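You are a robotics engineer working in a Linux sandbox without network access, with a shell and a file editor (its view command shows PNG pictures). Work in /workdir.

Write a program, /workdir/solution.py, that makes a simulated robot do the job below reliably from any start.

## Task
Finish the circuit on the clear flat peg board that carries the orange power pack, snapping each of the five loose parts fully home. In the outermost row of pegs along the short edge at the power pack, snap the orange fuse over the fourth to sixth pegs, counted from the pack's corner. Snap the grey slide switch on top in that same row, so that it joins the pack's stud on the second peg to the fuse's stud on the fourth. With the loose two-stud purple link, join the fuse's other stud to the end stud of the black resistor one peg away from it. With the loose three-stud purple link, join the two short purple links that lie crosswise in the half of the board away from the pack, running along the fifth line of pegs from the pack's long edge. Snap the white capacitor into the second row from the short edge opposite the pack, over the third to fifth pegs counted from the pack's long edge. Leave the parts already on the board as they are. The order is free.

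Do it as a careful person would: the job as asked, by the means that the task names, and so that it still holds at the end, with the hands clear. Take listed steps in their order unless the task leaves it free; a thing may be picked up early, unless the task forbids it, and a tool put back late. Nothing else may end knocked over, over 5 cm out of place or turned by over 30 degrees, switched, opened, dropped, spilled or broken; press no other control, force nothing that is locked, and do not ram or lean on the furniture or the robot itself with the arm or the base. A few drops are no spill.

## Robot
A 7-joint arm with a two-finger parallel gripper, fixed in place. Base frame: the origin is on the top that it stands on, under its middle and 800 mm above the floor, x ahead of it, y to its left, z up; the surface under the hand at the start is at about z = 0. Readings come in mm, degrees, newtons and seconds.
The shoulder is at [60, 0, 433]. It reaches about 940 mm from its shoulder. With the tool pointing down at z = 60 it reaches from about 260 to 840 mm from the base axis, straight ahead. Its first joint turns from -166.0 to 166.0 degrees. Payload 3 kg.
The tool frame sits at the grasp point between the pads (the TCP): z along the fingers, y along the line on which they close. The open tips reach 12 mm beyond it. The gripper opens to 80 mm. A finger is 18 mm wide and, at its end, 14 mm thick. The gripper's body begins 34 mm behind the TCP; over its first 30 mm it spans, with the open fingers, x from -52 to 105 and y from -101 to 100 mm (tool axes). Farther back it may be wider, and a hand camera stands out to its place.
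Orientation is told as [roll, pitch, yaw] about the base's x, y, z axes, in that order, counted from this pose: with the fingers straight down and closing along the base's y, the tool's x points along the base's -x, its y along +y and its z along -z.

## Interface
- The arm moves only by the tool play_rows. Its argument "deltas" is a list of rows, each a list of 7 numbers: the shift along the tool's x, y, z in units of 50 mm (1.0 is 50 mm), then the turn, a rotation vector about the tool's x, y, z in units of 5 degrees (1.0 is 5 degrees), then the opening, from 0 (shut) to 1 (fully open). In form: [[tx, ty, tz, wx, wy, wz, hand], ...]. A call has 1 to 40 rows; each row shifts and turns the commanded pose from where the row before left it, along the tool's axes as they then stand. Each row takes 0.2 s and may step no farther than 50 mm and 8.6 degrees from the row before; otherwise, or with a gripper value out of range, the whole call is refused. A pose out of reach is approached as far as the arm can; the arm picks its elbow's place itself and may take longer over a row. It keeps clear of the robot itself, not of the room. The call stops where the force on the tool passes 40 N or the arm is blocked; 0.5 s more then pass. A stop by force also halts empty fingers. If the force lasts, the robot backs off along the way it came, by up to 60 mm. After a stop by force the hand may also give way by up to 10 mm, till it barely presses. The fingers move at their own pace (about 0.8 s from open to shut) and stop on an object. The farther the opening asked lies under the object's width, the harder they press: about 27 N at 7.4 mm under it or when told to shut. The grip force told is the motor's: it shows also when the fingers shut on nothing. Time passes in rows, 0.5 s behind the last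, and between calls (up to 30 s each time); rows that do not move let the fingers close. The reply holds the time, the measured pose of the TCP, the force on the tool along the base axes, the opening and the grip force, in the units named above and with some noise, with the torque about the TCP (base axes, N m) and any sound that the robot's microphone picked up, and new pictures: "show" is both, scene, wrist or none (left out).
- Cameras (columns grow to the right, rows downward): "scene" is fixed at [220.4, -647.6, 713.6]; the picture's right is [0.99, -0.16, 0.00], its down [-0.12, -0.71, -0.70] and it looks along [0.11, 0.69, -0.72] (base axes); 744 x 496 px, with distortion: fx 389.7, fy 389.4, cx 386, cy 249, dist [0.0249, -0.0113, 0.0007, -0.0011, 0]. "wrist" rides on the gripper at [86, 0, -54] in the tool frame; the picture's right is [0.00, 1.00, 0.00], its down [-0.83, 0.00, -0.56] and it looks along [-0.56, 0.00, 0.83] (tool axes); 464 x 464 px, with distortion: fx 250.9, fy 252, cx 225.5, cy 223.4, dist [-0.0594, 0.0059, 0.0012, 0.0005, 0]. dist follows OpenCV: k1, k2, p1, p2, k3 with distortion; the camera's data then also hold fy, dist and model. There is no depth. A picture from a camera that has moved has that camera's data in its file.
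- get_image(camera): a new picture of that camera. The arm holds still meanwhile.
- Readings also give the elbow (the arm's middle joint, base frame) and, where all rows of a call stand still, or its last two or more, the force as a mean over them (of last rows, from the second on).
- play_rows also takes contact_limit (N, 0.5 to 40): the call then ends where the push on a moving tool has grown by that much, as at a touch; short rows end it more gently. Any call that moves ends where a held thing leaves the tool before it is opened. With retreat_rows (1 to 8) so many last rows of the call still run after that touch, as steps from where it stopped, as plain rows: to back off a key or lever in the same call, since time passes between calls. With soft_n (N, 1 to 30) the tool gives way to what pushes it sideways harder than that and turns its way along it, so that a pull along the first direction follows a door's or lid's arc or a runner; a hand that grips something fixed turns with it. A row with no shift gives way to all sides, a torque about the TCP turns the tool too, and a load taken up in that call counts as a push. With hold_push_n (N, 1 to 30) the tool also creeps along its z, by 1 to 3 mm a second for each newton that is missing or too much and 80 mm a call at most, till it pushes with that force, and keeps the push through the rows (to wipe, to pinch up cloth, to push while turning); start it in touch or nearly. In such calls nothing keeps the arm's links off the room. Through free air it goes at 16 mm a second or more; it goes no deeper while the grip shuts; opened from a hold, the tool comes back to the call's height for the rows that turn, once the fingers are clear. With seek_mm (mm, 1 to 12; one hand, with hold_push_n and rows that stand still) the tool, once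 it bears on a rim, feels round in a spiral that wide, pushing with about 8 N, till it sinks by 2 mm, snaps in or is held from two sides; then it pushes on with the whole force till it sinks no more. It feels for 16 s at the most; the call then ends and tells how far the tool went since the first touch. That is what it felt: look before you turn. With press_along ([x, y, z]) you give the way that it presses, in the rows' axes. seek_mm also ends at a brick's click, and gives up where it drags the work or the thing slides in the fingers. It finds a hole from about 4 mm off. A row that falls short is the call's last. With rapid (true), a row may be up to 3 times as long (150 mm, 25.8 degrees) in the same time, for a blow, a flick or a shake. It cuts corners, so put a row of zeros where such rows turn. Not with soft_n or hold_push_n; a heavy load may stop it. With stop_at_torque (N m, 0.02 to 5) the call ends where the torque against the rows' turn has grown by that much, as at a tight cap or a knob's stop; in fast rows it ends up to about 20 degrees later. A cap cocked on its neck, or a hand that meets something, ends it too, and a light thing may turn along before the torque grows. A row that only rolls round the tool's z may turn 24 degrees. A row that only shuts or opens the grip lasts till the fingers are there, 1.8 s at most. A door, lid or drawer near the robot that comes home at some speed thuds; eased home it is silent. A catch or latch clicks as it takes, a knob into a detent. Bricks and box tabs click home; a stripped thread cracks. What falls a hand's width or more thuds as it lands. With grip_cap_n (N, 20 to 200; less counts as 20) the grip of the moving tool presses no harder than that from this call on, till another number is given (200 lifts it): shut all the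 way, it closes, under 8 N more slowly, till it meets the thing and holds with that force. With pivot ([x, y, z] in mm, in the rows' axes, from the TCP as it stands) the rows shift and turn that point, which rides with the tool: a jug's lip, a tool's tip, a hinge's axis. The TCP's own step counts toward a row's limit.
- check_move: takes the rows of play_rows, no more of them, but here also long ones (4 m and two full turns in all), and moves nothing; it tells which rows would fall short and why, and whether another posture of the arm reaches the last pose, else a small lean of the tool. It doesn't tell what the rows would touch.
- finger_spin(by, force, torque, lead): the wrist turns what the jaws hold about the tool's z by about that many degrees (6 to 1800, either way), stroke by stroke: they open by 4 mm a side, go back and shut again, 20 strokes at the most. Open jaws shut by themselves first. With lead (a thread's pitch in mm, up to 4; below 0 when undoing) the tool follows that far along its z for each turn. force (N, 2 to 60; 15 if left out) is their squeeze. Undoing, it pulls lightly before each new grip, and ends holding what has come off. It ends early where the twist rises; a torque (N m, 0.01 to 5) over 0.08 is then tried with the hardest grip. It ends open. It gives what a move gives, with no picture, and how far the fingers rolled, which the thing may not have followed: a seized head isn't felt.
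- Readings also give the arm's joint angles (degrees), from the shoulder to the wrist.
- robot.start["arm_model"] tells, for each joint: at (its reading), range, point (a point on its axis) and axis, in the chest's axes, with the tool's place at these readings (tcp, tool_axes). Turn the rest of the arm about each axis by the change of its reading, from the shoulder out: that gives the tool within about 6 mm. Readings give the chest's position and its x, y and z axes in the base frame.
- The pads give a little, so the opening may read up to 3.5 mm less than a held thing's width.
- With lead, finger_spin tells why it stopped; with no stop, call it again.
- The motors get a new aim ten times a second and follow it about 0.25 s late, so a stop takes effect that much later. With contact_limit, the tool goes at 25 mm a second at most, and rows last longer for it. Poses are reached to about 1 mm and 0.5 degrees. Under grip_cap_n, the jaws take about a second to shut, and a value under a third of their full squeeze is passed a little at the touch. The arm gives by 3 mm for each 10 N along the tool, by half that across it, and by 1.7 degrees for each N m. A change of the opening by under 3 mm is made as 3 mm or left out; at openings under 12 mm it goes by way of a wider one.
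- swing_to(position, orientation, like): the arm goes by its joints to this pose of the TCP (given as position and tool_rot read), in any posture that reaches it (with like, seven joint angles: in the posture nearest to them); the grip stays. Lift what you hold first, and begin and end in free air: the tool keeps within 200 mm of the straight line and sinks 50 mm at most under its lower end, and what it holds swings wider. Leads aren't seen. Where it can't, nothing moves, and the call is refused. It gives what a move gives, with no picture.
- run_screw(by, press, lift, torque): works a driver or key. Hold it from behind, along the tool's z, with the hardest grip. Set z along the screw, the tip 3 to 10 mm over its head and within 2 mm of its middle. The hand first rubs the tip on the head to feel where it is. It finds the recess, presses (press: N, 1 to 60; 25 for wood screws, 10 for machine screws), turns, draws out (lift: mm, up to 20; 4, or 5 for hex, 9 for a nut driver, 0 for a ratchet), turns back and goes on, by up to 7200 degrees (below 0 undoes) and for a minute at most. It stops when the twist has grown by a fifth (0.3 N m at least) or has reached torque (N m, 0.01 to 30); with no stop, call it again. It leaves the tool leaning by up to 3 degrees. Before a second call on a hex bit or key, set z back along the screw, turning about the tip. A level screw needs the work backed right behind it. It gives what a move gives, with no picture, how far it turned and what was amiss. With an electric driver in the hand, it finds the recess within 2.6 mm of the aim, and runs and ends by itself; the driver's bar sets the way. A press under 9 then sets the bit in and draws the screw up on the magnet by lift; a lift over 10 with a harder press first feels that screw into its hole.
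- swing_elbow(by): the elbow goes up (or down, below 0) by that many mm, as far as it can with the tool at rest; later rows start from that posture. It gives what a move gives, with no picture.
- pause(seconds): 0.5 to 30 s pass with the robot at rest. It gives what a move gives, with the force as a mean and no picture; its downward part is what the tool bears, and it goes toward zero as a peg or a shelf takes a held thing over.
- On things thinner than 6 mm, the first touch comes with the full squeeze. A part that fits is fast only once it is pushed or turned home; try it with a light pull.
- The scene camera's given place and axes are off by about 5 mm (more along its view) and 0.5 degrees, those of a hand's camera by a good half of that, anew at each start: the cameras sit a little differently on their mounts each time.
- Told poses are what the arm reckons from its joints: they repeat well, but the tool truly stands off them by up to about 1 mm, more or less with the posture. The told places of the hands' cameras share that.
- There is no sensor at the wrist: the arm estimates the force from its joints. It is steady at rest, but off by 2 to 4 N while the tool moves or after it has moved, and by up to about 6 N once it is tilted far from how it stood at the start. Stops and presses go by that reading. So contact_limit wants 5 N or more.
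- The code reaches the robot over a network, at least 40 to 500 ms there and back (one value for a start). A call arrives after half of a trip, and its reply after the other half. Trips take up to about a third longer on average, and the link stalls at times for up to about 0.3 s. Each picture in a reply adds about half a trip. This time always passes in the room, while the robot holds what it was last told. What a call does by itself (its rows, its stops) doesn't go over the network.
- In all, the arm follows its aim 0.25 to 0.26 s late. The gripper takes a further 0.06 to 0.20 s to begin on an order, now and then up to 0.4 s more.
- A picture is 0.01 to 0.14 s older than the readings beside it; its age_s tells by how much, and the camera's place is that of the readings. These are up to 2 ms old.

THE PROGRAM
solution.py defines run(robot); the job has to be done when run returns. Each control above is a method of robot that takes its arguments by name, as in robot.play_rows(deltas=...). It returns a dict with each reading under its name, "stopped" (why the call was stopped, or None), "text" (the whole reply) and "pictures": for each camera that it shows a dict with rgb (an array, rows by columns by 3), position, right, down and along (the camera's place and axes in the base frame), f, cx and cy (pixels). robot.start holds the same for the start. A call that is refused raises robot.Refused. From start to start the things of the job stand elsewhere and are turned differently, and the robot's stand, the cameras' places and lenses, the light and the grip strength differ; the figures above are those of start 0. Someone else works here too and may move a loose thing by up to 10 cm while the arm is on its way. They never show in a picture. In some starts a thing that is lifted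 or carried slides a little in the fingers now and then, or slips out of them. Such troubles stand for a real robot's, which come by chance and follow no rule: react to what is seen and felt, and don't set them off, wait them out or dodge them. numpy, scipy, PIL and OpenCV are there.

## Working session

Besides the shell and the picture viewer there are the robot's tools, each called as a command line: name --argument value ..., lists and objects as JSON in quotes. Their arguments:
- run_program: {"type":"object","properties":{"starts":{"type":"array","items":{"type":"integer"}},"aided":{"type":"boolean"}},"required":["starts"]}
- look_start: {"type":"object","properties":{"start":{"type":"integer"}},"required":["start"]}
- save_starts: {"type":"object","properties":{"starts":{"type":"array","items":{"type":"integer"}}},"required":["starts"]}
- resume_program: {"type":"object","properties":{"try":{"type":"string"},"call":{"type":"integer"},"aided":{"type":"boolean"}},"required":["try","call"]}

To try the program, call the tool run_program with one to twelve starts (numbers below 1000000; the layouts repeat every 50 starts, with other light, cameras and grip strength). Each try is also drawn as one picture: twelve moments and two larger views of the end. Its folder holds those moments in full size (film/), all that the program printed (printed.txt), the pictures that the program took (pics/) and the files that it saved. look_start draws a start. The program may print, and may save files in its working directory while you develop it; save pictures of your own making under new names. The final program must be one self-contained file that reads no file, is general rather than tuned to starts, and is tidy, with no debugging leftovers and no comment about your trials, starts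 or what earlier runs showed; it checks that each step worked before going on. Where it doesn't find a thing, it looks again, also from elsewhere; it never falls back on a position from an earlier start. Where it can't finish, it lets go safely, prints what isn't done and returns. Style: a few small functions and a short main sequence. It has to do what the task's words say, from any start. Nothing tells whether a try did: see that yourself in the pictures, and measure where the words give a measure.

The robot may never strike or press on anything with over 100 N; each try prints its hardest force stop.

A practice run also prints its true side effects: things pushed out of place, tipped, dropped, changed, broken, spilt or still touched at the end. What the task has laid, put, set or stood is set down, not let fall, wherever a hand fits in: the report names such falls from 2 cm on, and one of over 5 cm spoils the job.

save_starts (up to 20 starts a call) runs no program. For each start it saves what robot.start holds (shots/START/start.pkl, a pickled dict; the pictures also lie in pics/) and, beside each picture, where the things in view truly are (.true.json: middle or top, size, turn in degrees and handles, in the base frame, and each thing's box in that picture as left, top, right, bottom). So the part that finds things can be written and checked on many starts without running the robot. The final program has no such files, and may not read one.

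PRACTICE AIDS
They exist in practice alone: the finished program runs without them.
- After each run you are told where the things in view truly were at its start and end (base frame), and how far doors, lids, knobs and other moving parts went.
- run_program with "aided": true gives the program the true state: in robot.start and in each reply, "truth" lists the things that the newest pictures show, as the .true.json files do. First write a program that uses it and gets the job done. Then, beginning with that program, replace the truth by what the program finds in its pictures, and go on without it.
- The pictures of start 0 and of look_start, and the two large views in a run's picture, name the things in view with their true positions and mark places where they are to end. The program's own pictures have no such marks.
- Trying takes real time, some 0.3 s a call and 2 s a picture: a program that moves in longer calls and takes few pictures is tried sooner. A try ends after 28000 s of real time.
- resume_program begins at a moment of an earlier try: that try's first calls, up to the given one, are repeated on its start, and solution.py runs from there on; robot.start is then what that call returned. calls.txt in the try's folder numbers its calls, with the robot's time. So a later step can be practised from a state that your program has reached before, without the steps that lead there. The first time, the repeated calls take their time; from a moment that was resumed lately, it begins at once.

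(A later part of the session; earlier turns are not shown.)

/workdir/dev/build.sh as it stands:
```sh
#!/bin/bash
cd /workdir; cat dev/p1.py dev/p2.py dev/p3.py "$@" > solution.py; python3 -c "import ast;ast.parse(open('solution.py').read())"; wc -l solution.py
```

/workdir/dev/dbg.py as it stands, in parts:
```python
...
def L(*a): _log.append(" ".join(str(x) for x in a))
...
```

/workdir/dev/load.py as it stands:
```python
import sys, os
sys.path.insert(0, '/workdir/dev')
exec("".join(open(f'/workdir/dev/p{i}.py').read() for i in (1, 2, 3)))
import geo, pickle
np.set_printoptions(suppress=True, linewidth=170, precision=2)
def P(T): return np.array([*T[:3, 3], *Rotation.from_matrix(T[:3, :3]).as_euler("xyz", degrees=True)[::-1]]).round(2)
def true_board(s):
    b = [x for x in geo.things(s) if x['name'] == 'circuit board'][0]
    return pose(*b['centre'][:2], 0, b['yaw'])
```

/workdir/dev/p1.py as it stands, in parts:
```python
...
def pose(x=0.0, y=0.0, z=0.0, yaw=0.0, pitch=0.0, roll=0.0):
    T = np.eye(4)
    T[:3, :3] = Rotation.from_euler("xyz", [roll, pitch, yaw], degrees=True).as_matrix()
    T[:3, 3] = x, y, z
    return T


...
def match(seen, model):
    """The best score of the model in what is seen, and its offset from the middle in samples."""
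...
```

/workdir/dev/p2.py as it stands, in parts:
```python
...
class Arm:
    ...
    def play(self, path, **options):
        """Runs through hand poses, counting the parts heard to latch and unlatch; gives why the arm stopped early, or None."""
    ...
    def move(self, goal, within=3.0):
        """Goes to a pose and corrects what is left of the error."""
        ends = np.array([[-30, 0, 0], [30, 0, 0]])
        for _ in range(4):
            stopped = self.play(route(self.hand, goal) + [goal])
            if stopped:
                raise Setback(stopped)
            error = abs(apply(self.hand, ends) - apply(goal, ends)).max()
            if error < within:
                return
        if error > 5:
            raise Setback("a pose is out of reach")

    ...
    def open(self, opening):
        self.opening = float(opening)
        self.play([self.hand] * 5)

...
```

```bash
cd /workdir; (python3 tmp/t4.py 1 150 > tmp/s1.txt &  python3 tmp/t4.py 2 150 > tmp/s2.txt; wait); cat tmp/s1.txt tmp/s2.txt | grep -c . ; cat tmp/s1.txt tmp/s2.txt | grep -E "FAIL|DARK" | cut -c1-200; cat tmp/s1.txt tmp/s2.txt | grep -o "AT([^)]*)" | sort | uniq -c | sort -rn | head -30 | tr '\n' ' '; dev/build.sh dev/dbg.py
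```

```text
28
17 [ 548. -201.    0.   70.] DARK-fus aside-two94(0,0,24) aside-thr134(0,0,32) (0s)
16 [ 590. -180.    0.   76.] cap@0 aside-thr50(0,0,12) B67/l0/o56 DARK-fus DARK-swi B67/l0/o56 (1s)
16 [ 590. -175.    0. -127.] DARK-cap aside-thr50(0,0,12) (0s)
19 [ 563. -276.    0. -113.] DARK-cap aside-two94(0,0,24) aside-thr130(0,0,32) (0s)
2 [ 619. -291.    0.  104.] aside-thr120(0,0,32) B60/l0/o69 DARK-fus DARK-swi aside-two67(0,0,12) B60/l0/o69 (1s)
15 [ 614. -282.    0.   75.] aside-thr106(0,0,32) B56/l0/o56 DARK-fus DARK-swi aside-two98(0,0,24) B56/l0/o56 (1s)
15 [ 599. -263.    0.   32.] fus@0 swi@0 cap@0 aside-two98(0,0,24) DARK-two aside-thr106(0,0,32) (0s)
12 [ 595. -263.    0.   51.] DARK-fus DARK-swi cap@0 aside-two94(0,0,24) DARK-two aside-thr130(0,0,32) (0s)
15 [ 575. -213.    0.   60.] DARK-fus fus@0 DARK-swi aside-thr106(0,0,32) B42/l0/o56 aside-two98(0,0,24) B42/l0/o56 (1s)
      5 AT(510,280)       4 AT(503,297)       1 AT(428,283)       1 AT(221,-128)       1 AT(221,-1)       1 AT(210,80)       1 AT(210,20)       1 AT(210,-130)       1 AT(200,20)       1 AT(192,6)       1 AT(190,-10)       1 AT(178,-71)       1 AT(170,50)       1 AT(164,-43)       1 AT(160,130)       1 AT(160,-110) 994 solution.py
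```

run_program --starts '[0,14,5,7]' --aided true

```text
start 0: the program ran to its end; ended at 410 s after 255 calls; force stops 0; side effects: none; picture: runs/026_start0/film.png
truly, at the start (base frame, mm): circuit board middle [457.0, -135.0, 4.0], turned -166.0 degrees; short link middle [478.0, -101.0, 17.0], turned -166.0 degrees; short link middle [447.0, -152.0, 10.0], turned -166.0 degrees; tapped resistor middle [488.0, -142.0, 10.0], turned -166.0 degrees; short link middle [396.0, -121.0, 17.0], turned -166.0 degrees; short link middle [433.0, -213.0, 10.0], turned -166.0 degrees; tapped resistor middle [406.0, -162.0, 10.0], turned -166.0 degrees; jack plug middle [517.0, -41.0, 35.0], turned -166.0 degrees; lower medium link middle [474.0, -88.0, 10.0], turned -166.0 degrees; short link middle [410.0, -60.0, 17.0], turned -166.0 degrees; lead middle [524.0, -7.0, 43.0]; tapped resistor middle [413.0, -74.0, 10.0], turned -166.0 degrees; short link middle [481.0, -57.0, 10.0], turned -166.0 degrees; resistor module middle [386.0, -80.0, 10.0], turned -166.0 degrees; power pack middle [501.0, -23.0, 16.0], turned -166.0 degrees; upper medium link middle [270.0, -50.0, 5.0], turned -90.0 degrees
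truly, at the end (base frame, mm): circuit board middle [458.0, -136.0, 4.0], turned -166.0 degrees; upper medium link middle [441.0, -183.0, 17.0], turned 13.0 degrees; short link middle [434.0, -214.0, 10.0], turned -166.0 degrees; short link middle [448.0, -153.0, 10.0], turned -166.0 degrees; tapped resistor middle [407.0, -163.0, 10.0], turned -166.0 degrees; capacitor module middle [481.0, -231.0, 10.0], turned -167.0 degrees; tapped resistor middle [489.0, -143.0, 10.0], turned -166.0 degrees; short link middle [397.0, -122.0, 17.0], turned -166.0 degrees; short link middle [479.0, -102.0, 17.0], turned -166.0 degrees; lower medium link middle [476.0, -88.0, 10.0], turned -166.0 degrees; tapped resistor middle [415.0, -74.0, 10.0], turned -166.0 degrees; resistor module middle [387.0, -81.0, 10.0], turned -166.0 degrees; short link middle [483.0, -58.0, 10.0], turned -166.0 degrees; jack plug middle [518.0, -42.0, 35.0], turned -166.0 degrees; short link middle [378.0, -40.0, 17.0], turned 14.0 degrees; fuse module middle [402.0, -20.0, 10.0], turned -167.0 degrees
truly, parts that move: main switch slides from 0 (shut) to 6 (open) mm: 0 at the start, 0 to 0 on the way, 0 at the end
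Not fitted: []

start 14: the program ran to its end; ended at 543 s after 365 calls; force stops 1, the hardest at 40 N; side effects: none; picture: runs/026_start14/film.png
truly, at the start (base frame, mm): circuit board middle [847.0, 85.0, 4.0], turned -103.0 degrees; short link middle [530.0, 205.0, 5.0], turned -45.0 degrees; main switch middle [549.0, 370.0, 12.0], slid to 0.0 (shut 0.0, open 6.0); slide switch module middle [552.0, 368.0, 5.0], turned -45.0 degrees; fuse module middle [608.0, 424.0, 5.0], turned -45.0 degrees; upper medium link middle [615.0, 120.0, 5.0], turned -45.0 degrees; capacitor module middle [665.0, 481.0, 6.0], turned -45.0 degrees; lead middle [761.0, 202.0, 43.0]; power pack middle [766.0, 174.0, 16.0], turned -103.0 degrees; jack plug middle [790.0, 180.0, 35.0], turned -103.0 degrees; short link middle [759.0, 76.0, 17.0], turned -103.0 degrees; short link middle [788.0, 141.0, 10.0], turned -103.0 degrees
truly, at the end (base frame, mm): circuit board middle [849.0, 85.0, 4.0], turned -102.0 degrees; short link middle [810.0, 36.0, 17.0], turned -102.0 degrees; resistor module middle [768.0, 45.0, 10.0], turned -102.0 degrees; short link middle [761.0, 75.0, 17.0], turned -102.0 degrees; short link middle [727.0, 53.0, 17.0], turned 78.0 degrees; tapped resistor middle [851.0, 27.0, 10.0], turned -102.0 degrees; tapped resistor middle [774.0, 72.0, 10.0], turned -102.0 degrees; upper medium link middle [884.0, 49.0, 17.0], turned 78.0 degrees; short link middle [859.0, 68.0, 10.0], turned -102.0 degrees; short link middle [827.0, 118.0, 17.0], turned -102.0 degrees; fuse module middle [720.0, 84.0, 10.0], turned -102.0 degrees; short link middle [908.0, 29.0, 10.0], turned -102.0 degrees; lower medium link middle [813.0, 121.0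, 10.0], turned -102.0 degrees; main switch middle [732.0, 141.0, 25.0], slid to 0.0 (shut 0.0, open 6.0); tapped resistor middle [868.0, 109.0, 10.0], turned -102.0 degrees; slide switch module middle [731.0, 138.0, 17.0], turned -102.0 degrees
truly, parts that move: main switch slides from 0 (shut) to 6 (open) mm: 0 at the start, 0 to 0 on the way, 0 at the end
# 46 Setback: stopped in row 5: the held thing left the tool; the commanded pose is now the measured one
# 238 Setback: stopped in row 12: the held thing left the tool; the commanded pose is now the measured one
Not fitted: []

start 5: the program ran to its end; ended at 628 s after 322 calls; force stops 3, the hardest at 40 N; side effects: none; picture: runs/026_start5/film.png
truly, at the start (base frame, mm): circuit board middle [537.0, 601.0, 4.0], turned 113.0 degrees; slide switch module middle [130.0, 550.0, 5.0], turned 0.0 degrees; short link middle [230.0, 420.0, 5.0], turned 0.0 degrees
truly, at the end (base frame, mm): circuit board middle [539.0, 602.0, 4.0], turned 116.0 degrees; upper medium link middle [489.0, 608.0, 17.0], turned -64.0 degrees; short link middle [520.0, 608.0, 10.0], turned 116.0 degrees; short link middle [457.0, 608.0, 10.0], turned 116.0 degrees; capacitor module middle [451.0, 558.0, 10.0], turned -64.0 degrees; tapped resistor middle [539.0, 570.0, 10.0], turned 116.0 degrees; short link middle [576.0, 589.0, 17.0], turned 116.0 degrees; tapped resistor middle [501.0, 646.0, 10.0], turned 116.0 degrees; short link middle [539.0, 664.0, 17.0], turned 116.0 degrees; lower medium link middle [589.0, 595.0, 10.0], turned 116.0 degrees; jack plug middle [643.0, 564.0, 35.0], turned 116.0 degrees; short link middle [602.0, 664.0, 17.0], turned 116.0 degrees; tapped resistor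 middle [589.0, 658.0, 10.0], turned 116.0 degrees; short link middle [620.0, 595.0, 10.0], turned 116.0 degrees; resistor module middle [577.0, 683.0, 10.0], turned 116.0 degrees; lead middle [679.0, 564.0, 43.0]
truly, parts that move: main switch slides from 0 (shut) to 6 (open) mm: 0 at the start, 0 to 0 on the way, 0 at the end
# 134 Setback: the board didn't slide far enough
# 144 Setback: the board didn't slide far enough
# 154 Setback: the board didn't slide far enough
Not fitted: []

start 7: the program ran to its end; ended at 437 s after 285 calls; force stops 1, the hardest at 40 N; side effects: none; picture: runs/026_start7/film.png
truly, at the start (base frame, mm): circuit board middle [352.0, -77.0, 4.0], turned 65.0 degrees; main switch middle [400.0, 323.0, 12.0], slid to 0.0 (shut 0.0, open 6.0); slide switch module middle [400.0, 320.0, 5.0], turned -90.0 degrees; short link middle [270.0, 220.0, 5.0], turned -90.0 degrees; fuse module middle [480.0, 320.0, 5.0], turned -90.0 degrees; upper medium link middle [270.0, 100.0, 5.0], turned -90.0 degrees; capacitor module middle [560.0, 320.0, 6.0], turned -90.0 degrees
truly, at the end (base frame, mm): circuit board middle [356.0, -78.0, 4.0], turned 64.0 degrees; jack plug middle [389.0, -185.0, 35.0], turned 64.0 degrees; lead middle [411.0, -212.0, 43.0]; short link middle [369.0, -116.0, 17.0], turned 64.0 degrees; main switch middle [455.0, -162.0, 25.0], slid to 0.0 (shut 0.0, open 6.0); power pack middle [413.0, -184.0, 16.0], turned 64.0 degrees; short link middle [400.0, -147.0, 10.0], turned 64.0 degrees; lower medium link middle [381.0, -122.0, 10.0], turned 64.0 degrees; slide switch module middle [456.0, -159.0, 17.0], turned 63.0 degrees; short link middle [444.0, -91.0, 17.0], turned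 64.0 degrees; tapped resistor middle [331.0, -97.0, 10.0], turned 64.0 degrees; tapped resistor middle [431.0, -84.0, 10.0], turned 64.0 degrees; short link middle [350.0, -60.0, 10.0], turned 64.0 degrees; short link middle [406.0, -41.0, 17.0], turned 64.0 degrees; fuse module middle [481.0, -109.0, 10.0], turned 63.0 degrees; short link middle [481.0, -78.0, 17.0], turned -116.0 degrees
truly, parts that move: main switch slides from 0 (shut) to 6 (open) mm: 0 at the start, 0 to 0 on the way, 0 at the end
Not fitted: []
```

```bash
cd /workdir; for s in 14 5 7; do echo == $s; grep -B3 -A1 -E "force on the tool|passed 40|blocked" runs/026_start$s/log.txt | grep -v PIC | sed -e 's/persist\///' -e 's/hardest press.*//' -e 's/stops so far.*//' | cut -c1-230 | head -24; done; grep -c "swing t" runs/026_start*/log.txt
```

```text
== 14
   refine board [ 847.25   83.78    0.   -102.99    0.      0.  ] d [ 0.21  0.11  0.   -0.2   0.    0.  ] ['6/6'] 
   refine fuse [ 718.28   84.7    11.45 -102.91   -0.06    0.01] d [ 0.06 -0.09 -0.09  0.15  0.12  0.  ] ['4/4'] 
#68 fit_next/place/move t113.8 [723.7, 108.3, 22.9] [0.0, 0.6, 77.6] F [-1.1, 1.1, -0.1] w 21.5 26.6 
#69 fit_next/place/touch t115.8 [724.1, 108.1, 20.4] [0.0, 0.7, 77.6] F [-1.2, 0.6, 1.3] w 21.5 25.9 stopped in row 6: the force on the tool changed by as much as was asked; the commanded pose now lies
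#70 fit_next/place/release/open t117.8 [724.0, 108.2, 20.4] [0.0, 0.6, 77.6] F [-0.6, 0.6, 0.1] w 26.3 0.0  mean force: [-0.63, 0.62, 0.29]
--
#74 fit_next/snap/move t122.5 [717.7, 84.2, 43.5] [0.1, -0.1, 77.1] F [0.8, 1.0, -0.4] w 0.0 18.5 
#75 fit_next/snap/move t123.5 [719.2, 84.9, 31.8] [0.1, 0.0, 77.1] F [-0.4, 2.2, 1.6] w 0.0 18.7 
#76 fit_next/snap/move t124.6 [717.7, 84.9, 31.9] [0.1, -0.1, 77.1] F [-0.3, 2.3, 0.3] w 0.0 19.2 
#77 fit_next/snap/press/touch t126.8 [717.4, 84.7, 27.4] [-0.3, -0.1, 77.1] F [-0.9, 0.9, 1.8] w 0.0 18.0 stopped in row 8: the force on the tool changed by as much as was asked; the commanded pose now lies
#78 fit_next/snap/press t127.9 [718.0, 84.5, 27.3] [-0.3, -0.1, 77.1] F [-2.1, 1.9, 3.6] w 0.0 18.4 
--
   refine board [ 847.22   83.94    0.   -102.73    0.      0.  ] d [ 0.03 -0.05  0.    0.06  0.    0.  ] ['9/9'] 
   refine switch [ 730.27  139.13   18.98 -102.83    0.57   -0.2 ] d [ 0.1   0.18  0.01 -0.24  0.11  0.  ] ['3/4'] 
#110 fit_next/place/move t164.1 [730.6, 138.7, 30.4] [0.1, 0.5, 77.1] F [0.5, 1.9, 0.5] w 21.5 26.0 
#111 fit_next/place/touch t166.2 [730.9, 138.8, 28.1] [0.2, 0.5, 77.1] F [-1.5, 1.8, 1.4] w 21.5 25.6 stopped in row 7: the force on the tool changed by as much as was asked; the commanded pose now lies
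#112 fit_next/place/release/open t168.2 [730.9, 138.8, 28.1] [0.2, 0.5, 77.1] F [-1.1, 1.9, 0.1] w 26.3 0.1  mean force: [-1.09, 1.88, 0.33]
--
#116 fit_next/snap/move t172.7 [730.9, 139.4, 52.4] [-0.1, 0.1, 77.6] F [0.2, 2.1, -0.1] w 13.3 0.1 
#117 fit_next/snap/move t173.8 [730.5, 139.3, 38.3] [-0.1, 0.1, 77.0] F [0.1, 0.6, 1.1] w 13.3 0.0 
#118 fit_next/snap/move t174.8 [730.6, 138.9, 39.5] [-0.1, 0.1, 77.0] F [-0.2, 0.4, 0.0] w 13.3 0.0 
#119 fit_next/snap/press/touch t178.0 [731.7, 139.5, 32.8] [-0.3, -0.2, 77.5] F [-1.1, 0.4, 1.7] w 13.3 0.7 stopped in row 12: the force on the tool changed by as much as was asked; the commanded pose now lie
#120 fit_next/snap/press t179.0 [731.5, 139.2, 32.7] [-0.3, -0.2, 77.5] F [-1.7, 0.9, 4.7] w 13.3 0.1 
--
== 5
   refine board [536.09 600.03   0.   112.71   0.     0.  ] d [-0.21  0.05  0.   -0.17  0.    0.  ] ['2/2'] 
   refine capacitor [445.55 561.98  11.01 113.21  -0.1   -0.  ] d [-0.62 -0.06 -0.1   0.19 -0.08  0.  ] ['4/4'] 
#70 fit_next/place/move t168.2 [446.3, 561.9, 23.3] [0.0, -0.1, 112.2] F [1.1, -0.7, 0.8] w 21.1 42.8 
#71 fit_next/place/touch t170.8 [446.7, 562.3, 20.5] [0.1, -0.1, 112.2] F [1.4, -0.3, 2.6] w 21.1 43.5 stopped in row 7: the force on the tool changed by as much as was asked; the commanded pose now lies
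#72 fit_next/place/release/open t173.0 [446.6, 562.3, 20.5] [0.1, -0.1, 112.2] F [1.6, 0.2, 1.1] w 26.1 0.1  mean force: [1.56, 0.13, 1.32]
--
#76 fit_next/snap/move t179.1 [446.0, 562.8, 43.8] [0.0, 0.4, 112.7] F [-0.9, 0.3, -0.1] w 0.0 32.8 
#77 fit_next/snap/move t180.5 [446.0, 563.5, 31.9] [0.1, -0.1, 112.7] F [1.4, 0.2, -0.3] w 0.0 32.4 
#78 fit_next/snap/move t181.9 [445.6, 562.4, 32.0] [-0.4, -0.1, 112.7] F [1.5, 0.6, -0.3] w 0.0 32.4 
#79 fit_next/snap/press/touch t184.5 [445.7, 562.5, 28.2] [0.1, 0.0, 112.7] F [1.5, 1.0, 1.1] w 0.0 32.3 stopped in row 8: the force on the tool changed by as much as was asked; the commanded pose now lies
#80 fit_next/snap/press t185.9 [445.7, 562.5, 28.1] [0.1, -0.1, 112.7] F [1.3, 0.4, 3.2] w 0.0 32.0 
--
   refine board [535.93 601.3    0.   112.8    0.     0.  ] d [ 0.05  0.16  0.   -0.04  0.    0.  ] ['6/7'] 
   refine three-stud link [ 486.61  610.73   19.22 -157.25    0.03   -0.3 ] d [ 0.2  -0.19  0.06 -0.17  0.06 -0.  ] ['5/5'] 
#107 fit_next/place/move t228.5 [486.4, 610.5, 30.5] [-0.3, 0.9, 22.7] F [0.8, -0.3, -0.4] w 11.9 43.3 
#108 fit_next/place/touch t231.2 [486.8, 611.1, 27.1] [0.2, 1.0, 22.7] F [0.0, 0.3, 0.8] w 11.9 42.9 stopped in row 7: the force on the tool changed by as much as was asked; the commanded pose now lies
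#109 fit_next/place/release/open t233.4 [486.0, 610.5, 26.8] [0.2, 0.9, 22.7] F [0.0, 1.4, -0.9] w 16.9 0.0  mean force: [0.08, 1.32, -0.78]
--
#112 fit_next/snap/open t238.1 [486.3, 610.3, 51.7] [0.2, 0.9, 22.7] F [2.2, 1.0, 1.4] w 0.0 33.1  mean force: [2.21, 1.03, 1.46]
#113 fit_next/snap/move t239.4 [486.1, 610.7, 51.4] [-0.2, 0.4, 23.2] F [1.6, -0.3, 1.5] w 0.0 33.5 
#114 fit_next/snap/move t240.8 [486.2, 610.9, 39.2] [-0.1, -0.1, 22.7] F [0.2, 1.2, 2.3] w 0.0 33.1 
#115 fit_next/snap/press/touch t243.9 [486.1, 611.6, 34.4] [-0.1, -0.1, 22.7] F [-1.9, -0.6, 3.0] w 0.0 33.1 stopped in row 10: the force on the tool changed by as much as was asked; the commanded pose now lie
#116 fit_next/snap/press t245.2 [486.1, 610.5, 34.3] [-0.1, -0.2, 22.7] F [-0.6, 0.4, 3.6] w 0.0 32.7 
--
== 7
   refine fuse [ 477.41 -105.33   11.01   64.23    0.12    0.  ] d [ 0.19 -0.32 -0.09 -0.08  0.11  0.  ] ['4/4'] 
#45 fit_next/place/move t91.6 [467.9, -127.2, 23.2] [0.0, 0.5, -115.1] F [-1.0, 0.1, 0.1] w 21.2 36.4 
#46 fit_next/place/move t92.7 [466.6, -126.4, 22.2] [0.0, 0.5, -115.1] F [-0.9, -0.3, -0.1] w 21.2 35.8 
#47 fit_next/place/touch t94.5 [466.9, -127.2, 20.2] [-0.1, 0.6, -115.6] F [-0.9, -0.4, 2.0] w 21.2 36.4 stopped in row 6: the force on the tool changed by as much as was asked; the commanded pose now lies
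#48 fit_next/place/release/open t96.3 [466.9, -127.2, 20.2] [0.0, 0.6, -115.7] F [-1.1, -0.6, 0.1] w 26.2 0.1  mean force: [-1.04, -0.57, 0.33]
--
#53 fit_next/snap/move t101.6 [477.3, -105.2, 31.1] [-0.1, -0.1, -115.2] F [0.4, -0.8, 0.8] w 0.0 26.6 
#54 fit_next/snap/move t102.6 [478.2, -105.2, 32.4] [-0.1, -0.1, -115.8] F [-0.7, -0.2, 0.9] w 0.0 26.6 
#55 fit_next/snap/move t103.6 [477.6, -104.7, 32.1] [-0.1, -0.1, -115.7] F [-1.0, -0.7, 0.3] w 0.0 26.3 
#56 fit_next/snap/press/touch t105.7 [477.5, -104.2, 27.3] [-0.1, -0.1, -115.2] F [-0.3, 1.4, 0.7] w 0.0 26.7 stopped in row 7: the force on the tool changed by as much as was asked; the commanded pose now lies
#57 fit_next/snap/press t106.7 [477.6, -104.2, 27.1] [-0.1, -0.1, -115.2] F [-2.0, 2.3, 6.7] w 0.0 26.5 
--
   refine switch [ 453.08 -156.25   18.94   64.49    0.02   -0.2 ] d [-0.39  0.42  0.01  0.06 -0.03 -0.  ] ['4/4'] 
#84 fit_next/place/move t143.4 [454.0, -155.9, 30.4] [0.3, 0.0, -115.2] F [-1.1, 0.3, 1.2] w 21.2 36.1 
#85 fit_next/place/move t144.6 [453.3, -155.7, 30.1] [0.0, -0.2, -115.5] F [-1.0, -0.7, 0.9] w 21.2 35.7 
#86 fit_next/place/touch t146.4 [453.9, -155.8, 27.5] [0.0, 0.2, -115.6] F [-1.1, -0.1, 2.4] w 21.2 36.5 stopped in row 6: the force on the tool changed by as much as was asked; the commanded pose now lies
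#87 fit_next/place/release/open t148.4 [453.9, -155.8, 27.5] [0.0, 0.2, -115.6] F [-1.0, -0.3, 1.4] w 26.2 0.1  mean force: [-1.0, -0.27, 1.44]
--
#90 fit_next/snap/open t151.7 [453.5, -155.7, 52.0] [0.0, 0.2, -115.6] F [-1.0, 0.3, 0.0] w 13.3 0.1  mean force: [-1.01, 0.27, -0.06]
#91 fit_next/snap/move t152.7 [453.5, -155.7, 52.0] [0.0, 0.2, -115.1] F [-0.6, 0.4, 0.2] w 13.3 0.0 
#92 fit_next/snap/move t153.7 [453.1, -155.4, 39.3] [-0.4, -0.1, -115.6] F [-1.8, 1.0, 1.5] w 13.3 0.1 
#93 fit_next/snap/press/touch t156.4 [453.3, -155.3, 32.5] [0.1, -0.1, -115.2] F [-2.5, 0.0, 2.5] w 13.3 0.3 stopped in row 11: the force on the tool changed by as much as was asked; the commanded pose now lie
#94 fit_next/snap/press t157.4 [453.4, -155.4, 32.4] [0.1, -0.1, -115.2] F [-3.6, 0.5, 7.5] w 13.3 0.1 
--
runs/026_start0/log.txt:30
runs/026_start14/log.txt:43
runs/026_start5/log.txt:36
runs/026_start7/log.txt:34
```

```bash
cd /workdir; cat > dev/L.py <<'E'
import sys,re
# usage: L.py run [from to | stops]
lines=open(f'/workdir/runs/{sys.argv[1]}/log.txt').read().split('\n')
def short(l):
    l=re.sub(r'stopped in row (\d+): the force on the tool changed.*?(heard|$)',r'TOUCH\1 \2',l)
    l=re.sub(r'(hardest press|stops so far|mean force|; the commanded pose).*','',l) if 'heard' not in l else re.sub(r'(hardest press|stops so far).*','',l)
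    return re.sub(r' +',' ',l.replace('persist/','').replace('fit_next/','').replace(',',''))[:210]
if len(sys.argv)==4:
    on=False
    for l in lines:
        m=re.match(r'#(\d+)',l)
        if m: on=int(sys.argv[2])<=int(m[1])<=int(sys.argv[3])
        if on and 'PIC' not in l: print(short(l))
else:
    for l in lines:
        s=short(l)
        if 'stopped' in s or 'SETBACK' in s or 'out of reach' in s or 'pop' in s or 'thud' in s or 'Error' in s: print(s)
E
for s in 0 14 5 7; do echo == $s; python3 dev/L.py 026_start$s; done
```

```text
== 0
== 14
#46 place/carry/travel/move t89.9 [672.6 300.3 76.4] [-0.1 -0.4 109.1] F [-1.7 2.1 -0.1] w 0.0 18.1 stopped in row 5: the held thing left the tool
!! SETBACK stopped in row 5: the held thing left the tool
#193 next_seat/slide_board/drag t289.7 [690.3 -6.9 18.2] [0.0 8.8 174.6] F [1.1 1.6 1.1] w 0.0 0.0 stopped in row 34: the force on the tool passed its limit at 40 N (the readings are from after the s 
#238 place/carry/travel/move t357.0 [794.9 109.8 50.4] [0.0 -0.1 84.5] F [0.0 2.2 0.6] w 0.0 19.6 stopped in row 12: the held thing left the tool
!! SETBACK stopped in row 12: the held thing left the tool
== 5
#130 next_seat/slide_board/drag t274.9 [461.0 548.9 18.2] [-1.1 0.1 143.9] F [-0.1 0.2 6.1] w 0.0 0.0 stopped in row 12: the force on the tool passed its limit at 40 N (the readings are from after the s 
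!! SETBACK the board didn't slide far enough
#140 next_seat/slide_board/drag t300.9 [432.1 504.1 17.9] [-0.6 -0.3 143.6] F [-1.5 -0.1 1.7] w 0.2 0.6 stopped in row 16: the force on the tool passed its limit at 40 N (the readings are from after the s 
!! SETBACK the board didn't slide far enough
#150 next_seat/slide_board/drag t326.5 [394.6 458.9 17.5] [-0.2 -0.1 143.7] F [0.3 0.6 2.6] w 0.1 0.5 stopped in row 17: the force on the tool passed its limit at 40 N (the readings are from after the s 
!! SETBACK the board didn't slide far enough
== 7
#99 snap/press t162.5 [453.8 -155.4 47.5] [0.1 -0.1 -115.3] F [-2.3 0.9 0.6] w 13.3 0.1 heard: pop
#159 next_seat/slide_board/drag t250.6 [391.4 -156.8 17.5] [0.2 4.3 -25.3] F [-1.1 1.4 2.8] w 0.2 0.6 stopped in row 18: the force on the tool passed its limit at 40 N (the readings are from after the s 
```

```bash
cd /workdir; python3 dev/L.py 026_start14 188 194; grep "^#193" runs/026_start14/log.txt | cut -c100-500; python3 dev/L.py 026_start5 126 133;  python3 dev/L.py 026_start5 137 141; echo;  python3 dev/L.py 026_start7 88 108; grep -h "drag t" runs/026_start*/log.txt | wc -l
```

```text
#188 drag/approach/soar/swing t273.6 [790.0 -5.1 149.3] [-0.2 0.1 174.7] F [-0.7 1.2 -1.0] w 17.0 0.0 
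#189 drag/approach/travel/move t275.1 [834.4 -4.7 95.7] [0.1 7.9 174.7] F [-0.6 1.7 0.1] w 0.0 20.6 
#190 drag/approach/travel/move t276.3 [834.1 -5.5 31.4] [0.1 8.3 174.7] F [-0.8 2.1 -0.3] w 0.0 19.7 
#191 next_seat/slide_board/drag/touch t280.7 [835.2 -5.0 18.0] [0.1 8.3 174.6] F [-1.2 1.3 1.5] w 0.0 20.3 TOUCH18 
#192 next_seat/slide_board/drag t282.4 [838.0 -5.2 17.7] [0.1 8.5 174.6] F [-5.6 1.4 15.1] w 0.0 20.0 
#193 next_seat/slide_board/drag t289.7 [690.3 -6.9 18.2] [0.0 8.8 174.6] F [1.1 1.6 1.1] w 0.0 0.0 stopped in row 34: the force on the tool passed its limit at 40 N (the readings are from after the s 
#194 slide_board/drag/rise/move t291.2 [690.2 -6.6 94.1] [0.0 9.0 174.6] F [0.0 1.3 -0.7] w 0.0 0.1 
1.1] w 0.0 0.0 stopped in row 34: the force on the tool passed its limit at 40 N (the readings are from after the s stops so far: 1, the hardest at 40 N
#126 drag/approach/travel/move t263.4 [483.9 579.0 94.5] [-0.2 -0.3 143.9] F [-0.7 -1.2 -0.2] w 0.0 33.5 
#127 drag/approach/travel/move t265.0 [484.6 578.9 30.3] [0.3 0.0 143.9] F [0.3 -0.2 0.2] w 0.0 34.0 
#128 next_seat/slide_board/drag/touch t269.7 [484.5 580.1 17.9] [0.3 0.0 143.9] F [0.0 -1.1 1.5] w 0.0 33.6 TOUCH18 
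#129 next_seat/slide_board/drag t271.6 [485.0 580.9 16.5] [-0.5 0.2 143.9] F [-2.7 -4.2 13.9] w 0.0 33.1 
#130 next_seat/slide_board/drag t274.9 [461.0 548.9 18.2] [-1.1 0.1 143.9] F [-0.1 0.2 6.1] w 0.0 0.0 stopped in row 12: the force on the tool passed its limit at 40 N (the readings are from after the s 
#131 slide_board/drag/rise/move t276.7 [459.8 548.3 92.0] [-1.0 0.1 143.9] F [0.2 0.3 -2.6] w 0.0 0.1 
#132 find_board/look_from/soar/move t278.2 [459.6 548.1 150.2] [0.0 0.3 143.9] F [-1.0 -0.1 0.0] w 0.0 0.1 
#133 find_board/look_from/soar/swing t281.5 [459.7 548.3 269.9] [0.1 0.1 -125.9] F [2.0 -0.1 -2.3] w 0.0 0.0 
#137 drag/approach/travel/move t290.3 [462.0 552.0 30.2] [-0.1 0.2 143.5] F [0.2 -0.2 -0.7] w 0.0 0.0 
#138 next_seat/slide_board/drag/touch t294.8 [462.4 552.8 18.2] [0.1 -0.2 143.6] F [-0.5 -1.4 -0.5] w 0.0 0.0 TOUCH17 
#139 next_seat/slide_board/drag t296.8 [463.2 553.7 16.2] [-0.2 -0.3 143.6] F [-4.6 -5.1 15.2] w 0.0 0.1 
#140 next_seat/slide_board/drag t300.9 [432.1 504.1 17.9] [-0.6 -0.3 143.6] F [-1.5 -0.1 1.7] w 0.2 0.6 stopped in row 16: the force on the tool passed its limit at 40 N (the readings are from after the s 
#141 slide_board/drag/rise/move t302.6 [431.2 503.8 92.4] [-0.6 -0.3 143.6] F [-0.1 1.6 0.2] w 0.0 0.1 

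#88 place/release/move t149.4 [453.5 -155.7 52.2] [0.0 0.2 -115.6] F [-0.9 0.3 0.0] w 26.2 0.1 
 refine board [351.6 -76.44 0. 64.68 0. 0. ] d [ 0.31 -0.02 0. -0.05 0. 0. ] ['14/16'] 
 refine switch [ 453.91 -155.8 13.1 64.39 0.65 0. ] d [ 0.01 -0.42 0.1 -0.29 0.65 -0. ] ['4/4'] 
#90 snap/open t151.7 [453.5 -155.7 52.0] [0.0 0.2 -115.6] F [-1.0 0.3 0.0] w 13.3 0.1 
#91 snap/move t152.7 [453.5 -155.7 52.0] [0.0 0.2 -115.1] F [-0.6 0.4 0.2] w 13.3 0.0 
#92 snap/move t153.7 [453.1 -155.4 39.3] [-0.4 -0.1 -115.6] F [-1.8 1.0 1.5] w 13.3 0.1 
#93 snap/press/touch t156.4 [453.3 -155.3 32.5] [0.1 -0.1 -115.2] F [-2.5 0.0 2.5] w 13.3 0.3 TOUCH11 
#94 snap/press t157.4 [453.4 -155.4 32.4] [0.1 -0.1 -115.2] F [-3.6 0.5 7.5] w 13.3 0.1 
#95 snap/press t158.3 [453.3 -155.6 32.3] [0.2 0.0 -115.3] F [-2.1 1.3 9.7] w 13.3 0.3 
#96 snap/press t159.3 [453.2 -155.8 32.2] [0.3 0.0 -115.3] F [-2.6 1.9 12.7] w 13.3 0.0 
#97 snap/press t160.3 [453.2 -155.7 32.0] [0.4 -0.1 -115.3] F [-3.1 0.8 17.9] w 13.3 0.2 
#98 snap/press t161.3 [452.7 -155.3 31.3] [0.4 -0.1 -115.3] F [-1.7 1.7 17.9] w 13.3 0.1 heard: snap
#99 snap/press t162.5 [453.8 -155.4 47.5] [0.1 -0.1 -115.3] F [-2.3 0.9 0.6] w 13.3 0.1 heard: pop
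#100 snap/open t164.3 [453.9 -155.4 47.3] [0.1 -0.1 -115.2] F [-2.2 0.8 0.7] w 30.3 0.0 
 refine board [351.78 -76.49 0. 64.68 0. 0. ] d [ 0.03 -0.19 0. 0. 0. 0. ] ['12/14'] 
 refine switch [ 454.38 -154.19 12.76 64.52 -0.66 -0. ] d [ 1.63 0.02 -0.24 -0.16 -0.66 -0. ] ['4/4'] 
#102 snap/open t166.6 [453.9 -155.3 47.3] [0.1 -0.1 -115.2] F [-2.2 0.9 0.8] w 13.3 0.0 
#103 snap/move t167.6 [452.9 -155.5 51.2] [0.1 -0.1 -115.3] F [-2.3 0.5 0.2] w 13.3 0.1 
#104 snap/move t168.6 [453.9 -155.6 39.1] [-0.3 0.2 -115.3] F [-2.4 -0.7 0.8] w 13.3 0.0 
#105 snap/press/touch t171.2 [454.1 -155.5 31.2] [0.0 -0.2 -115.3] F [-1.6 -0.6 0.3] w 13.3 0.0 TOUCH10 
#106 snap/press t172.2 [454.1 -155.5 31.1] [0.0 -0.1 -115.3] F [-2.2 -0.4 2.9] w 13.3 0.0 
#107 snap/press t173.2 [454.1 -155.6 31.1] [0.0 -0.1 -115.3] F [-3.7 0.4 8.6] w 13.3 0.1 
#108 snap/press t174.2 [454.2 -155.7 31.1] [-0.1 0.0 -115.3] F [-4.8 3.0 12.1] w 13.3 0.3 
22
```

```bash
cd /workdir; grep -h "refine board" runs/026_start5/log.txt | awk 'NR>=7 && NR<=14' | cut -c1-70; grep "drag t" runs/026_start*/log.txt | sed -e 's/.*start//' -e 's/log.txt//' -e 's/persist.*drag//' -e 's/stop.*/STOP/' -e 's/mean.*//' -e 's/ w .* STOP/ STOP/' -e 's/ w .*//' | cut -c1-110; grep -n "^129\|^130" runs/026_start5/calls.txt | cut -c1-200
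cat > dev/x1.py <<'E'

def run(robot):
    arm = Arm(robot); arm.opening = 0.0
    way = np.array([-24.0, -32.0]) / 40
    for i in range(8):
        arm.play([pose(*way * 5 * k) @ arm.hand for k in range(1, 4)], hold_push_n=15)
        print(arm.reply["position"], arm.reply["force"], arm.reply["moment"], arm.reply["joint angles"], (arm.reply["stopped"] or "")[:300])
E
cat dev/p1.py dev/p2.py dev/x1.py dev/dbg.py > solution.py
```

```text
   refine board [535.93 601.3    0.   112.8    0.     0.  ] d [ 0.05  
   refine board [535.56 601.04   0.   112.91   0.     0.  ] d [-0.1   
   refine board [513.22 575.32   0.   114.8    0.     0.  ] d [-1.13 -
   refine board [485.18 530.98   0.   115.61   0.     0.  ] d [-1.43 -
   refine board [448.49 485.71   0.   116.2    0.     0.  ] d [-2.28  
   refine board [431.57 477.69   0.   116.45   0.     0.  ] d [-1.91  
   refine board [431.64 477.2    0.   116.48   0.     0.  ] d [-0.47  
   refine board [431.68 476.93   0.   116.35   0.     0.  ] d [-0.26  
14/:#192 fit_next/next_seat/slide_board/drag t282.4 [838.0, -5.2, 17.7] [0.1, 8.5, 174.6] F [-5.6, 1.4, 15.1]
14/:#193 fit_next/next_seat/slide_board/drag t289.7 [690.3, -6.9, 18.2] [0.0, 8.8, 174.6] F [1.1, 1.6, 1.1] ST
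14/:#308 fit_next/next_seat/slide_board/drag t461.0 [768.7, 67.5, 18.0] [-0.1, 0.1, 95.4] F [-5.8, 0.6, 14.8]
14/:#309 fit_next/next_seat/slide_board/drag t462.9 [752.3, 67.2, 16.7] [-0.9, 0.1, 95.4] F [4.5, 0.9, 15.0] S
14/:#359  t530.5 [679.8, -6.5, 17.9] [-0.1, 8.1, 174.5] F [-5.8, 1.5, 14.1]
14/:#360  t537.8 [836.3, -4.7, 17.8] [-0.1, 8.2, 174.7] F [-4.8, 0.5, 11.4] STOP
5/:#129 fit_next/next_seat/slide_board/drag t271.6 [485.0, 580.9, 16.5] [-0.5, 0.2, 143.9] F [-2.7, -4.2, 13.9
5/:#130 fit_next/next_seat/slide_board/drag t274.9 [461.0, 548.9, 18.2] [-1.1, 0.1, 143.9] F [-0.1, 0.2, 6.1] 
5/:#139 fit_next/next_seat/slide_board/drag t296.8 [463.2, 553.7, 16.2] [-0.2, -0.3, 143.6] F [-4.6, -5.1, 15.
5/:#140 fit_next/next_seat/slide_board/drag t300.9 [432.1, 504.1, 17.9] [-0.6, -0.3, 143.6] F [-1.5, -0.1, 1.7
5/:#149 fit_next/next_seat/slide_board/drag t322.2 [434.9, 507.8, 16.7] [-0.2, -0.3, 143.7] F [-1.2, -4.0, 14.
5/:#150 fit_next/next_seat/slide_board/drag t326.5 [394.6, 458.9, 17.5] [-0.2, -0.1, 143.7] F [0.3, 0.6, 2.6] 
5/:#159 fit_next/next_seat/slide_board/drag t347.7 [398.9, 461.8, 17.0] [-0.3, 0.2, 144.2] F [-3.9, -0.7, 14.4
5/:#160 fit_next/next_seat/slide_board/drag t349.9 [381.5, 453.3, 17.0] [-0.6, 0.2, 144.1] F [3.9, 1.5, 14.5] 
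5/:#316  t611.3 [383.9, 455.3, 17.0] [-0.2, -0.1, 144.1] F [-1.4, -4.0, 14.6]
5/:#317  t619.1 [489.3, 579.3, 15.5] [-0.3, 0.3, 144.0] F [-5.1, -4.6, 15.8] STOP
7/:#158 fit_next/next_seat/slide_board/drag t246.4 [322.3, -132.4, 17.0] [0.1, 4.2, -25.4] F [-2.4, 2.0, 15.2]
7/:#159 fit_next/next_seat/slide_board/drag t250.6 [391.4, -156.8, 17.5] [0.2, 4.3, -25.3] F [-1.1, 1.4, 2.8] 
7/:#226 fit_next/next_seat/slide_board/drag t343.3 [366.3, -78.4, 17.1] [-0.1, 0.1, 74.2] F [-2.9, -0.9, 12.7]
7/:#227 fit_next/next_seat/slide_board/drag t346.3 [405.3, -107.4, 16.5] [0.0, 0.0, 73.9] F [-4.9, 2.5, 14.6] 
7/:#279  t424.3 [424.9, -186.7, 16.9] [-0.1, 3.9, -26.5] F [-5.0, 2.9, 15.3]
7/:#280  t429.9 [326.2, -133.6, 17.2] [0.0, 3.6, -26.9] F [2.2, -2.1, 14.1] STOP
129:129 290.3 s play_rows
130:130 294.8 s play_rows
```

resume_program --try "runs/026_start5" --call 129 --aided true

```text
start 5: the program ran to its end; ended at 299 s after 8 calls; force stops 0; side effects: work board was pushed out of place; link g is still touched; picture: runs/027_start5/film.png
truly, at the start (base frame, mm): circuit board middle [537.0, 601.0, 4.0], turned 113.0 degrees; slide switch module middle [130.0, 550.0, 5.0], turned 0.0 degrees; short link middle [230.0, 420.0, 5.0], turned 0.0 degrees
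truly, at the end (base frame, mm): circuit board middle [378.0, 387.0, 4.0], turned 118.0 degrees; short link middle [376.0, 450.0, 17.0], turned 118.0 degrees; resistor module middle [413.0, 470.0, 10.0], turned 118.0 degrees; tapped resistor middle [427.0, 445.0, 10.0], turned 118.0 degrees; short link middle [439.0, 451.0, 17.0], turned 118.0 degrees; tapped resistor middle [339.0, 430.0, 10.0], turned 118.0 degrees; short link middle [359.0, 393.0, 10.0], turned 118.0 degrees; lower medium link middle [428.0, 382.0, 10.0], turned 118.0 degrees; short link middle [416.0, 376.0, 17.0], turned 118.0 degrees; upper medium link middle [328.0, 392.0, 17.0], turned -62.0 degrees; short link middle [460.0, 383.0, 10.0], turned 118.0 degrees; tapped resistor middle [379.0, 356.0, 10.0], turned 118.0 degrees; short link middle [297.0, 391.0, 10.0], turned 118.0 degrees; power pack middle [498.0, 372.0, 16.0], turned 118.0 degrees; lead middle [519.0, 355.0, 43.0]; short link middle [205.0, 400.0, 5.0], turned 28.0 degrees
[455.6, 543.6, 30.6] [3.8, 4.4, 11.9] [-0.04, 0.25, -0.12] [52.5, 59.4, 1.6, 89.5, -2.2, 30.7, -88.6] 
[447.3, 532.8, 30.4] [3.8, 5.6, 13.3] [-0.1, 0.37, -0.16] [52.4, 57.6, 1.6, 93.6, -2.4, 28.3, -88.4] 
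[438.6, 521.1, 30.4] [5.7, 5.6, 16.1] [-0.17, 0.2, -0.07] [52.3, 55.8, 1.7, 97.5, -2.6, 26.1, -88.2] 
[429.6, 508.3, 30.5] [3.1, 3.1, 14.6] [-0.15, 0.47, -0.18] [52.2, 54.1, 1.7, 101.4, -2.9, 24.1, -87.9] 
[421.7, 497.3, 30.7] [4.0, 5.8, 12.4] [-0.15, 0.28, -0.09] [52.0, 52.6, 1.7, 104.8, -3.1, 22.0, -87.8] 
[412.2, 484.8, 30.6] [5.0, 4.6, 16.4] [0.1, 0.1, -0.09] [51.9, 51.1, 1.7, 108.4, -3.3, 19.8, -87.5] 
[403.5, 472.5, 30.8] [4.0, 4.7, 16.6] [0.04, 0.15, -0.23] [51.8, 49.7, 1.7, 111.8, -3.6, 17.9, -87.4] 
[394.3, 460.3, 30.7] [5.1, 6.4, 17.7] [0.01, 0.36, -0.09] [51.8, 48.4, 1.7, 115.1, -3.8, 15.9, -87.1]
```

```bash
cd /workdir; grep -E " 271.6 " runs/026_start5/calls.txt; head -12 runs/026_start5/calls.txt; python3 dev/L.py 026_start5 1 14 | cut -c1-110; for s in 0 14 5 7; do python3 - <<E
import re
ls=open('/workdir/runs/026_start$s/log.txt').read().split('\n'); n=[int(m[1]) for l in ls if (m:=re.match(r'#(\d+)',l))]
print($s,[k for k in range(1,max(n)) if k not in n])
E
done
```

```text
121 271.6 s play_rows
1 4.6 s play_rows
2 8.8 s play_rows
3 11.7 s play_rows
4 14.3 s play_rows
5 19.1 s swing_to
6 19.6 s get_image
7 34.9 s swing_to
8 35.4 s get_image
9 37.8 s swing_to
10 38.2 s get_image
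11 41.6 s swing_to
12 42.1 s get_image
#2 survey/leave_mast t4.6 [-144.3 434.6 288.5] [-0.1 -0.2 115.2] F [-0.1 1.2 -0.6] w 80.0 0.1 
#4 survey/leave_mast t8.8 [-414.1 83.8 290.4] [0.0 0.0 169.7] F [-0.1 0.6 -0.6] w 80.0 0.1 
#6 survey/leave_mast t11.7 [-339.3 0.8 500.1] [0.0 -15.1 -180.0] F [-0.5 0.1 -0.3] w 80.0 0.1 
#8 survey/leave_mast t14.3 [-270.0 0.9 650.5] [0.3 -29.8 179.8] F [1.7 -1.3 -3.4] w 80.0 0.1 
#9 survey/leave_mast/swing t19.1 [143.7 473.0 280.1] [0.0 0.1 80.3] F [-1.5 -0.8 1.9] w 80.0 0.1 
#11 find_board/look_from/soar/swing t34.9 [517.9 569.2 269.8] [-0.1 0.0 -38.8] F [-0.1 -0.4 0.7] w 80.0 0.0 
 refine board [535.13 599.01 0. 113.12 0. 0. ] d [-0.53 1.21 0. -1.88 0. 0. ] ['32/32'] 
#13 survey/look_from/soar/swing t37.8 [513.7 572.0 269.7] [-0.1 -0.1 -38.3] F [-0.5 0.3 -0.4] w 80.0 0.1 
0 []
14 []
5 [1, 3, 5, 7, 37, 40, 43, 46]
7 []
```

```bash
cd /workdir; python3 dev/L.py 026_start5 28 50 | grep -v refine | cut -c1-120
```

```text
 seen fuse [(1.57 [128.0 630.0 0.0 0.0])]
#29 search/look_from/soar/swing t84.7 [128.4 629.7 239.7] [0.1 0.1 -6.2] F [-0.7 -0.8 0.4] w 80.0 0.0 
 seen capacitor [(1.56 [129.0 709.0 0.0 0.0])]
 seen switch [(1.24 [129.0 549.0 0.0 0.0])]
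#31 search/look_from/soar/swing t91.2 [128.3 630.0 240.4] [0.0 -0.1 83.9] F [0.9 0.5 -1.6] w 80.0 0.1 
#33 search/look_from/soar/swing t95.9 [127.5 630.4 239.5] [0.2 -0.1 173.9] F [1.6 -0.6 -0.9] w 80.0 0.0 
#35 search/look_from/soar/swing t100.6 [127.0 630.0 239.9] [0.1 0.0 -95.9] F [-0.1 0.1 -0.4] w 80.0 0.1 
#38 search/look_from/soar/move t107.2 [-92.0 323.7 240.5] [0.1 0.2 -65.2] F [1.6 0.4 -1.5] w 80.0 0.1 
#41 search/look_from/soar/move t112.9 [-91.9 323.0 240.5] [0.1 -0.1 -154.6] F [-0.2 -0.4 -1.4] w 80.0 0.1 
#44 search/look_from/soar/move t119.0 [-91.5 322.2 240.0] [0.2 0.0 114.9] F [0.7 0.8 -1.6] w 80.0 0.0 
#47 search/look_from/soar/move t125.0 [-91.9 322.6 240.2] [-0.1 -0.1 25.4] F [1.0 0.0 -0.1] w 80.0 0.0 
#49 search/look_from/soar/swing t131.6 [430.9 341.4 239.4] [0.1 0.1 -47.3] F [1.0 -0.9 -0.2] w 80.0 0.1 
```

resume_program --try "runs/026_start5" --call 121 --aided true

```text
start 5: the program ran to its end; ended at 276 s after 8 calls; force stops 1, the hardest at 40 N; side effects: work board was pushed out of place; work board is still touched; picture: runs/028_start5/film.png
truly, at the start (base frame, mm): circuit board middle [537.0, 601.0, 4.0], turned 113.0 degrees; slide switch module middle [130.0, 550.0, 5.0], turned 0.0 degrees; short link middle [230.0, 420.0, 5.0], turned 0.0 degrees
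truly, at the end (base frame, mm): circuit board middle [474.0, 522.0, 4.0], turned 115.0 degrees; capacitor module middle [386.0, 481.0, 10.0], turned -65.0 degrees; upper medium link middle [425.0, 530.0, 17.0], turned -65.0 degrees; short link middle [393.0, 531.0, 10.0], turned 115.0 degrees; short link middle [456.0, 529.0, 10.0], turned 115.0 degrees; tapped resistor middle [474.0, 491.0, 10.0], turned 115.0 degrees; tapped resistor middle [438.0, 567.0, 10.0], turned 115.0 degrees; short link middle [512.0, 509.0, 17.0], turned 115.0 degrees; short link middle [476.0, 585.0, 17.0], turned 115.0 degrees; lower medium link middle [524.0, 515.0, 10.0], turned 115.0 degrees; tapped resistor middle [526.0, 577.0, 10.0], turned 115.0 degrees; short link middle [556.0, 514.0, 10.0], turned 115.0 degrees; resistor module middle [514.0, 603.0, 10.0], turned 115.0 degrees; short link middle [539.0, 583.0, 17.0], turned 115.0 degrees; jack plug middle [578.0, 482.0, 35.0], turned 115.0 degrees; power pack middle [593.0, 501.0, 16.0], turned 115.0 degrees
[477.8, 570.9, 17.0] [4.4, 3.5, 12.2] [0.22, 0.36, -0.15] [51.6, 66.7, 2.6, 76.9, -4.2, 35.9, -88.1] 
[469.2, 559.9, 16.5] [3.4, 2.4, 12.9] [0.22, 0.3, -0.13] [51.5, 64.4, 2.7, 81.8, -4.4, 33.2, -87.8] 
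[460.5, 548.7, 16.4] [2.5, 3.9, 14.9] [0.2, 0.13, -0.15] [51.4, 62.3, 2.6, 86.4, -4.7, 30.5, -87.5] 
[451.4, 536.5, 15.5] [2.9, 5.6, 13.8] [-0.15, 0.21, -0.27] [51.2, 60.5, 2.7, 90.5, -4.8, 28.6, -87.3] 
[441.4, 523.9, 15.7] [4.4, 5.7, 12.7] [-0.18, 0.35, -0.17] [51.1, 58.5, 2.7, 94.9, -5.1, 26.2, -87.0] 
[432.6, 512.3, 17.4] [0.4, -0.2, 4.4] [0.04, 0.2, -0.22] [50.8, 56.6, 2.9, 98.7, -5.4, 24.5, -86.9] stopped in row 3: the force on the tool passed its limit at 40 N (the readings are from after the stop); the commanded pose is now the measured one
[425.7, 504.4, 15.7] [3.4, 3.7, 10.8] [0.17, 0.29, -0.28] [50.7, 55.7, 2.9, 101.6, -5.7, 22.1, -86.5] 
[417.8, 493.3, 16.0] [3.5, 4.8, 15.2] [0.18, 0.32, -0.3] [50.7, 54.3, 2.8, 105.0, -5.9, 19.9, -86.2]
```

```bash
cd /workdir; cat > dev/x1.py <<'E'

def run(robot):
    arm = Arm(robot); arm.opening = 0.0
    way = np.array([-24.0, -32.0]) / 40
    for opt in ({}, {"hold_push_n": 9}):
      for i in range(6):
        sign = 1 if i % 2 == 0 else -1
        arm.play([pose(*way * 5 * k * sign) @ arm.hand for k in range(1, 31)], **opt)
        print(opt, arm.reply["position"], arm.reply["force"], (arm.reply["stopped"] or "")[:50])
        if arm.reply["stopped"]: arm.play([arm.hand] * 5, hold_push_n=opt.get("hold_push_n", 14))
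E
cat dev/p1.py dev/p2.py dev/x1.py dev/dbg.py > solution.py
```

```text
(no output)
```

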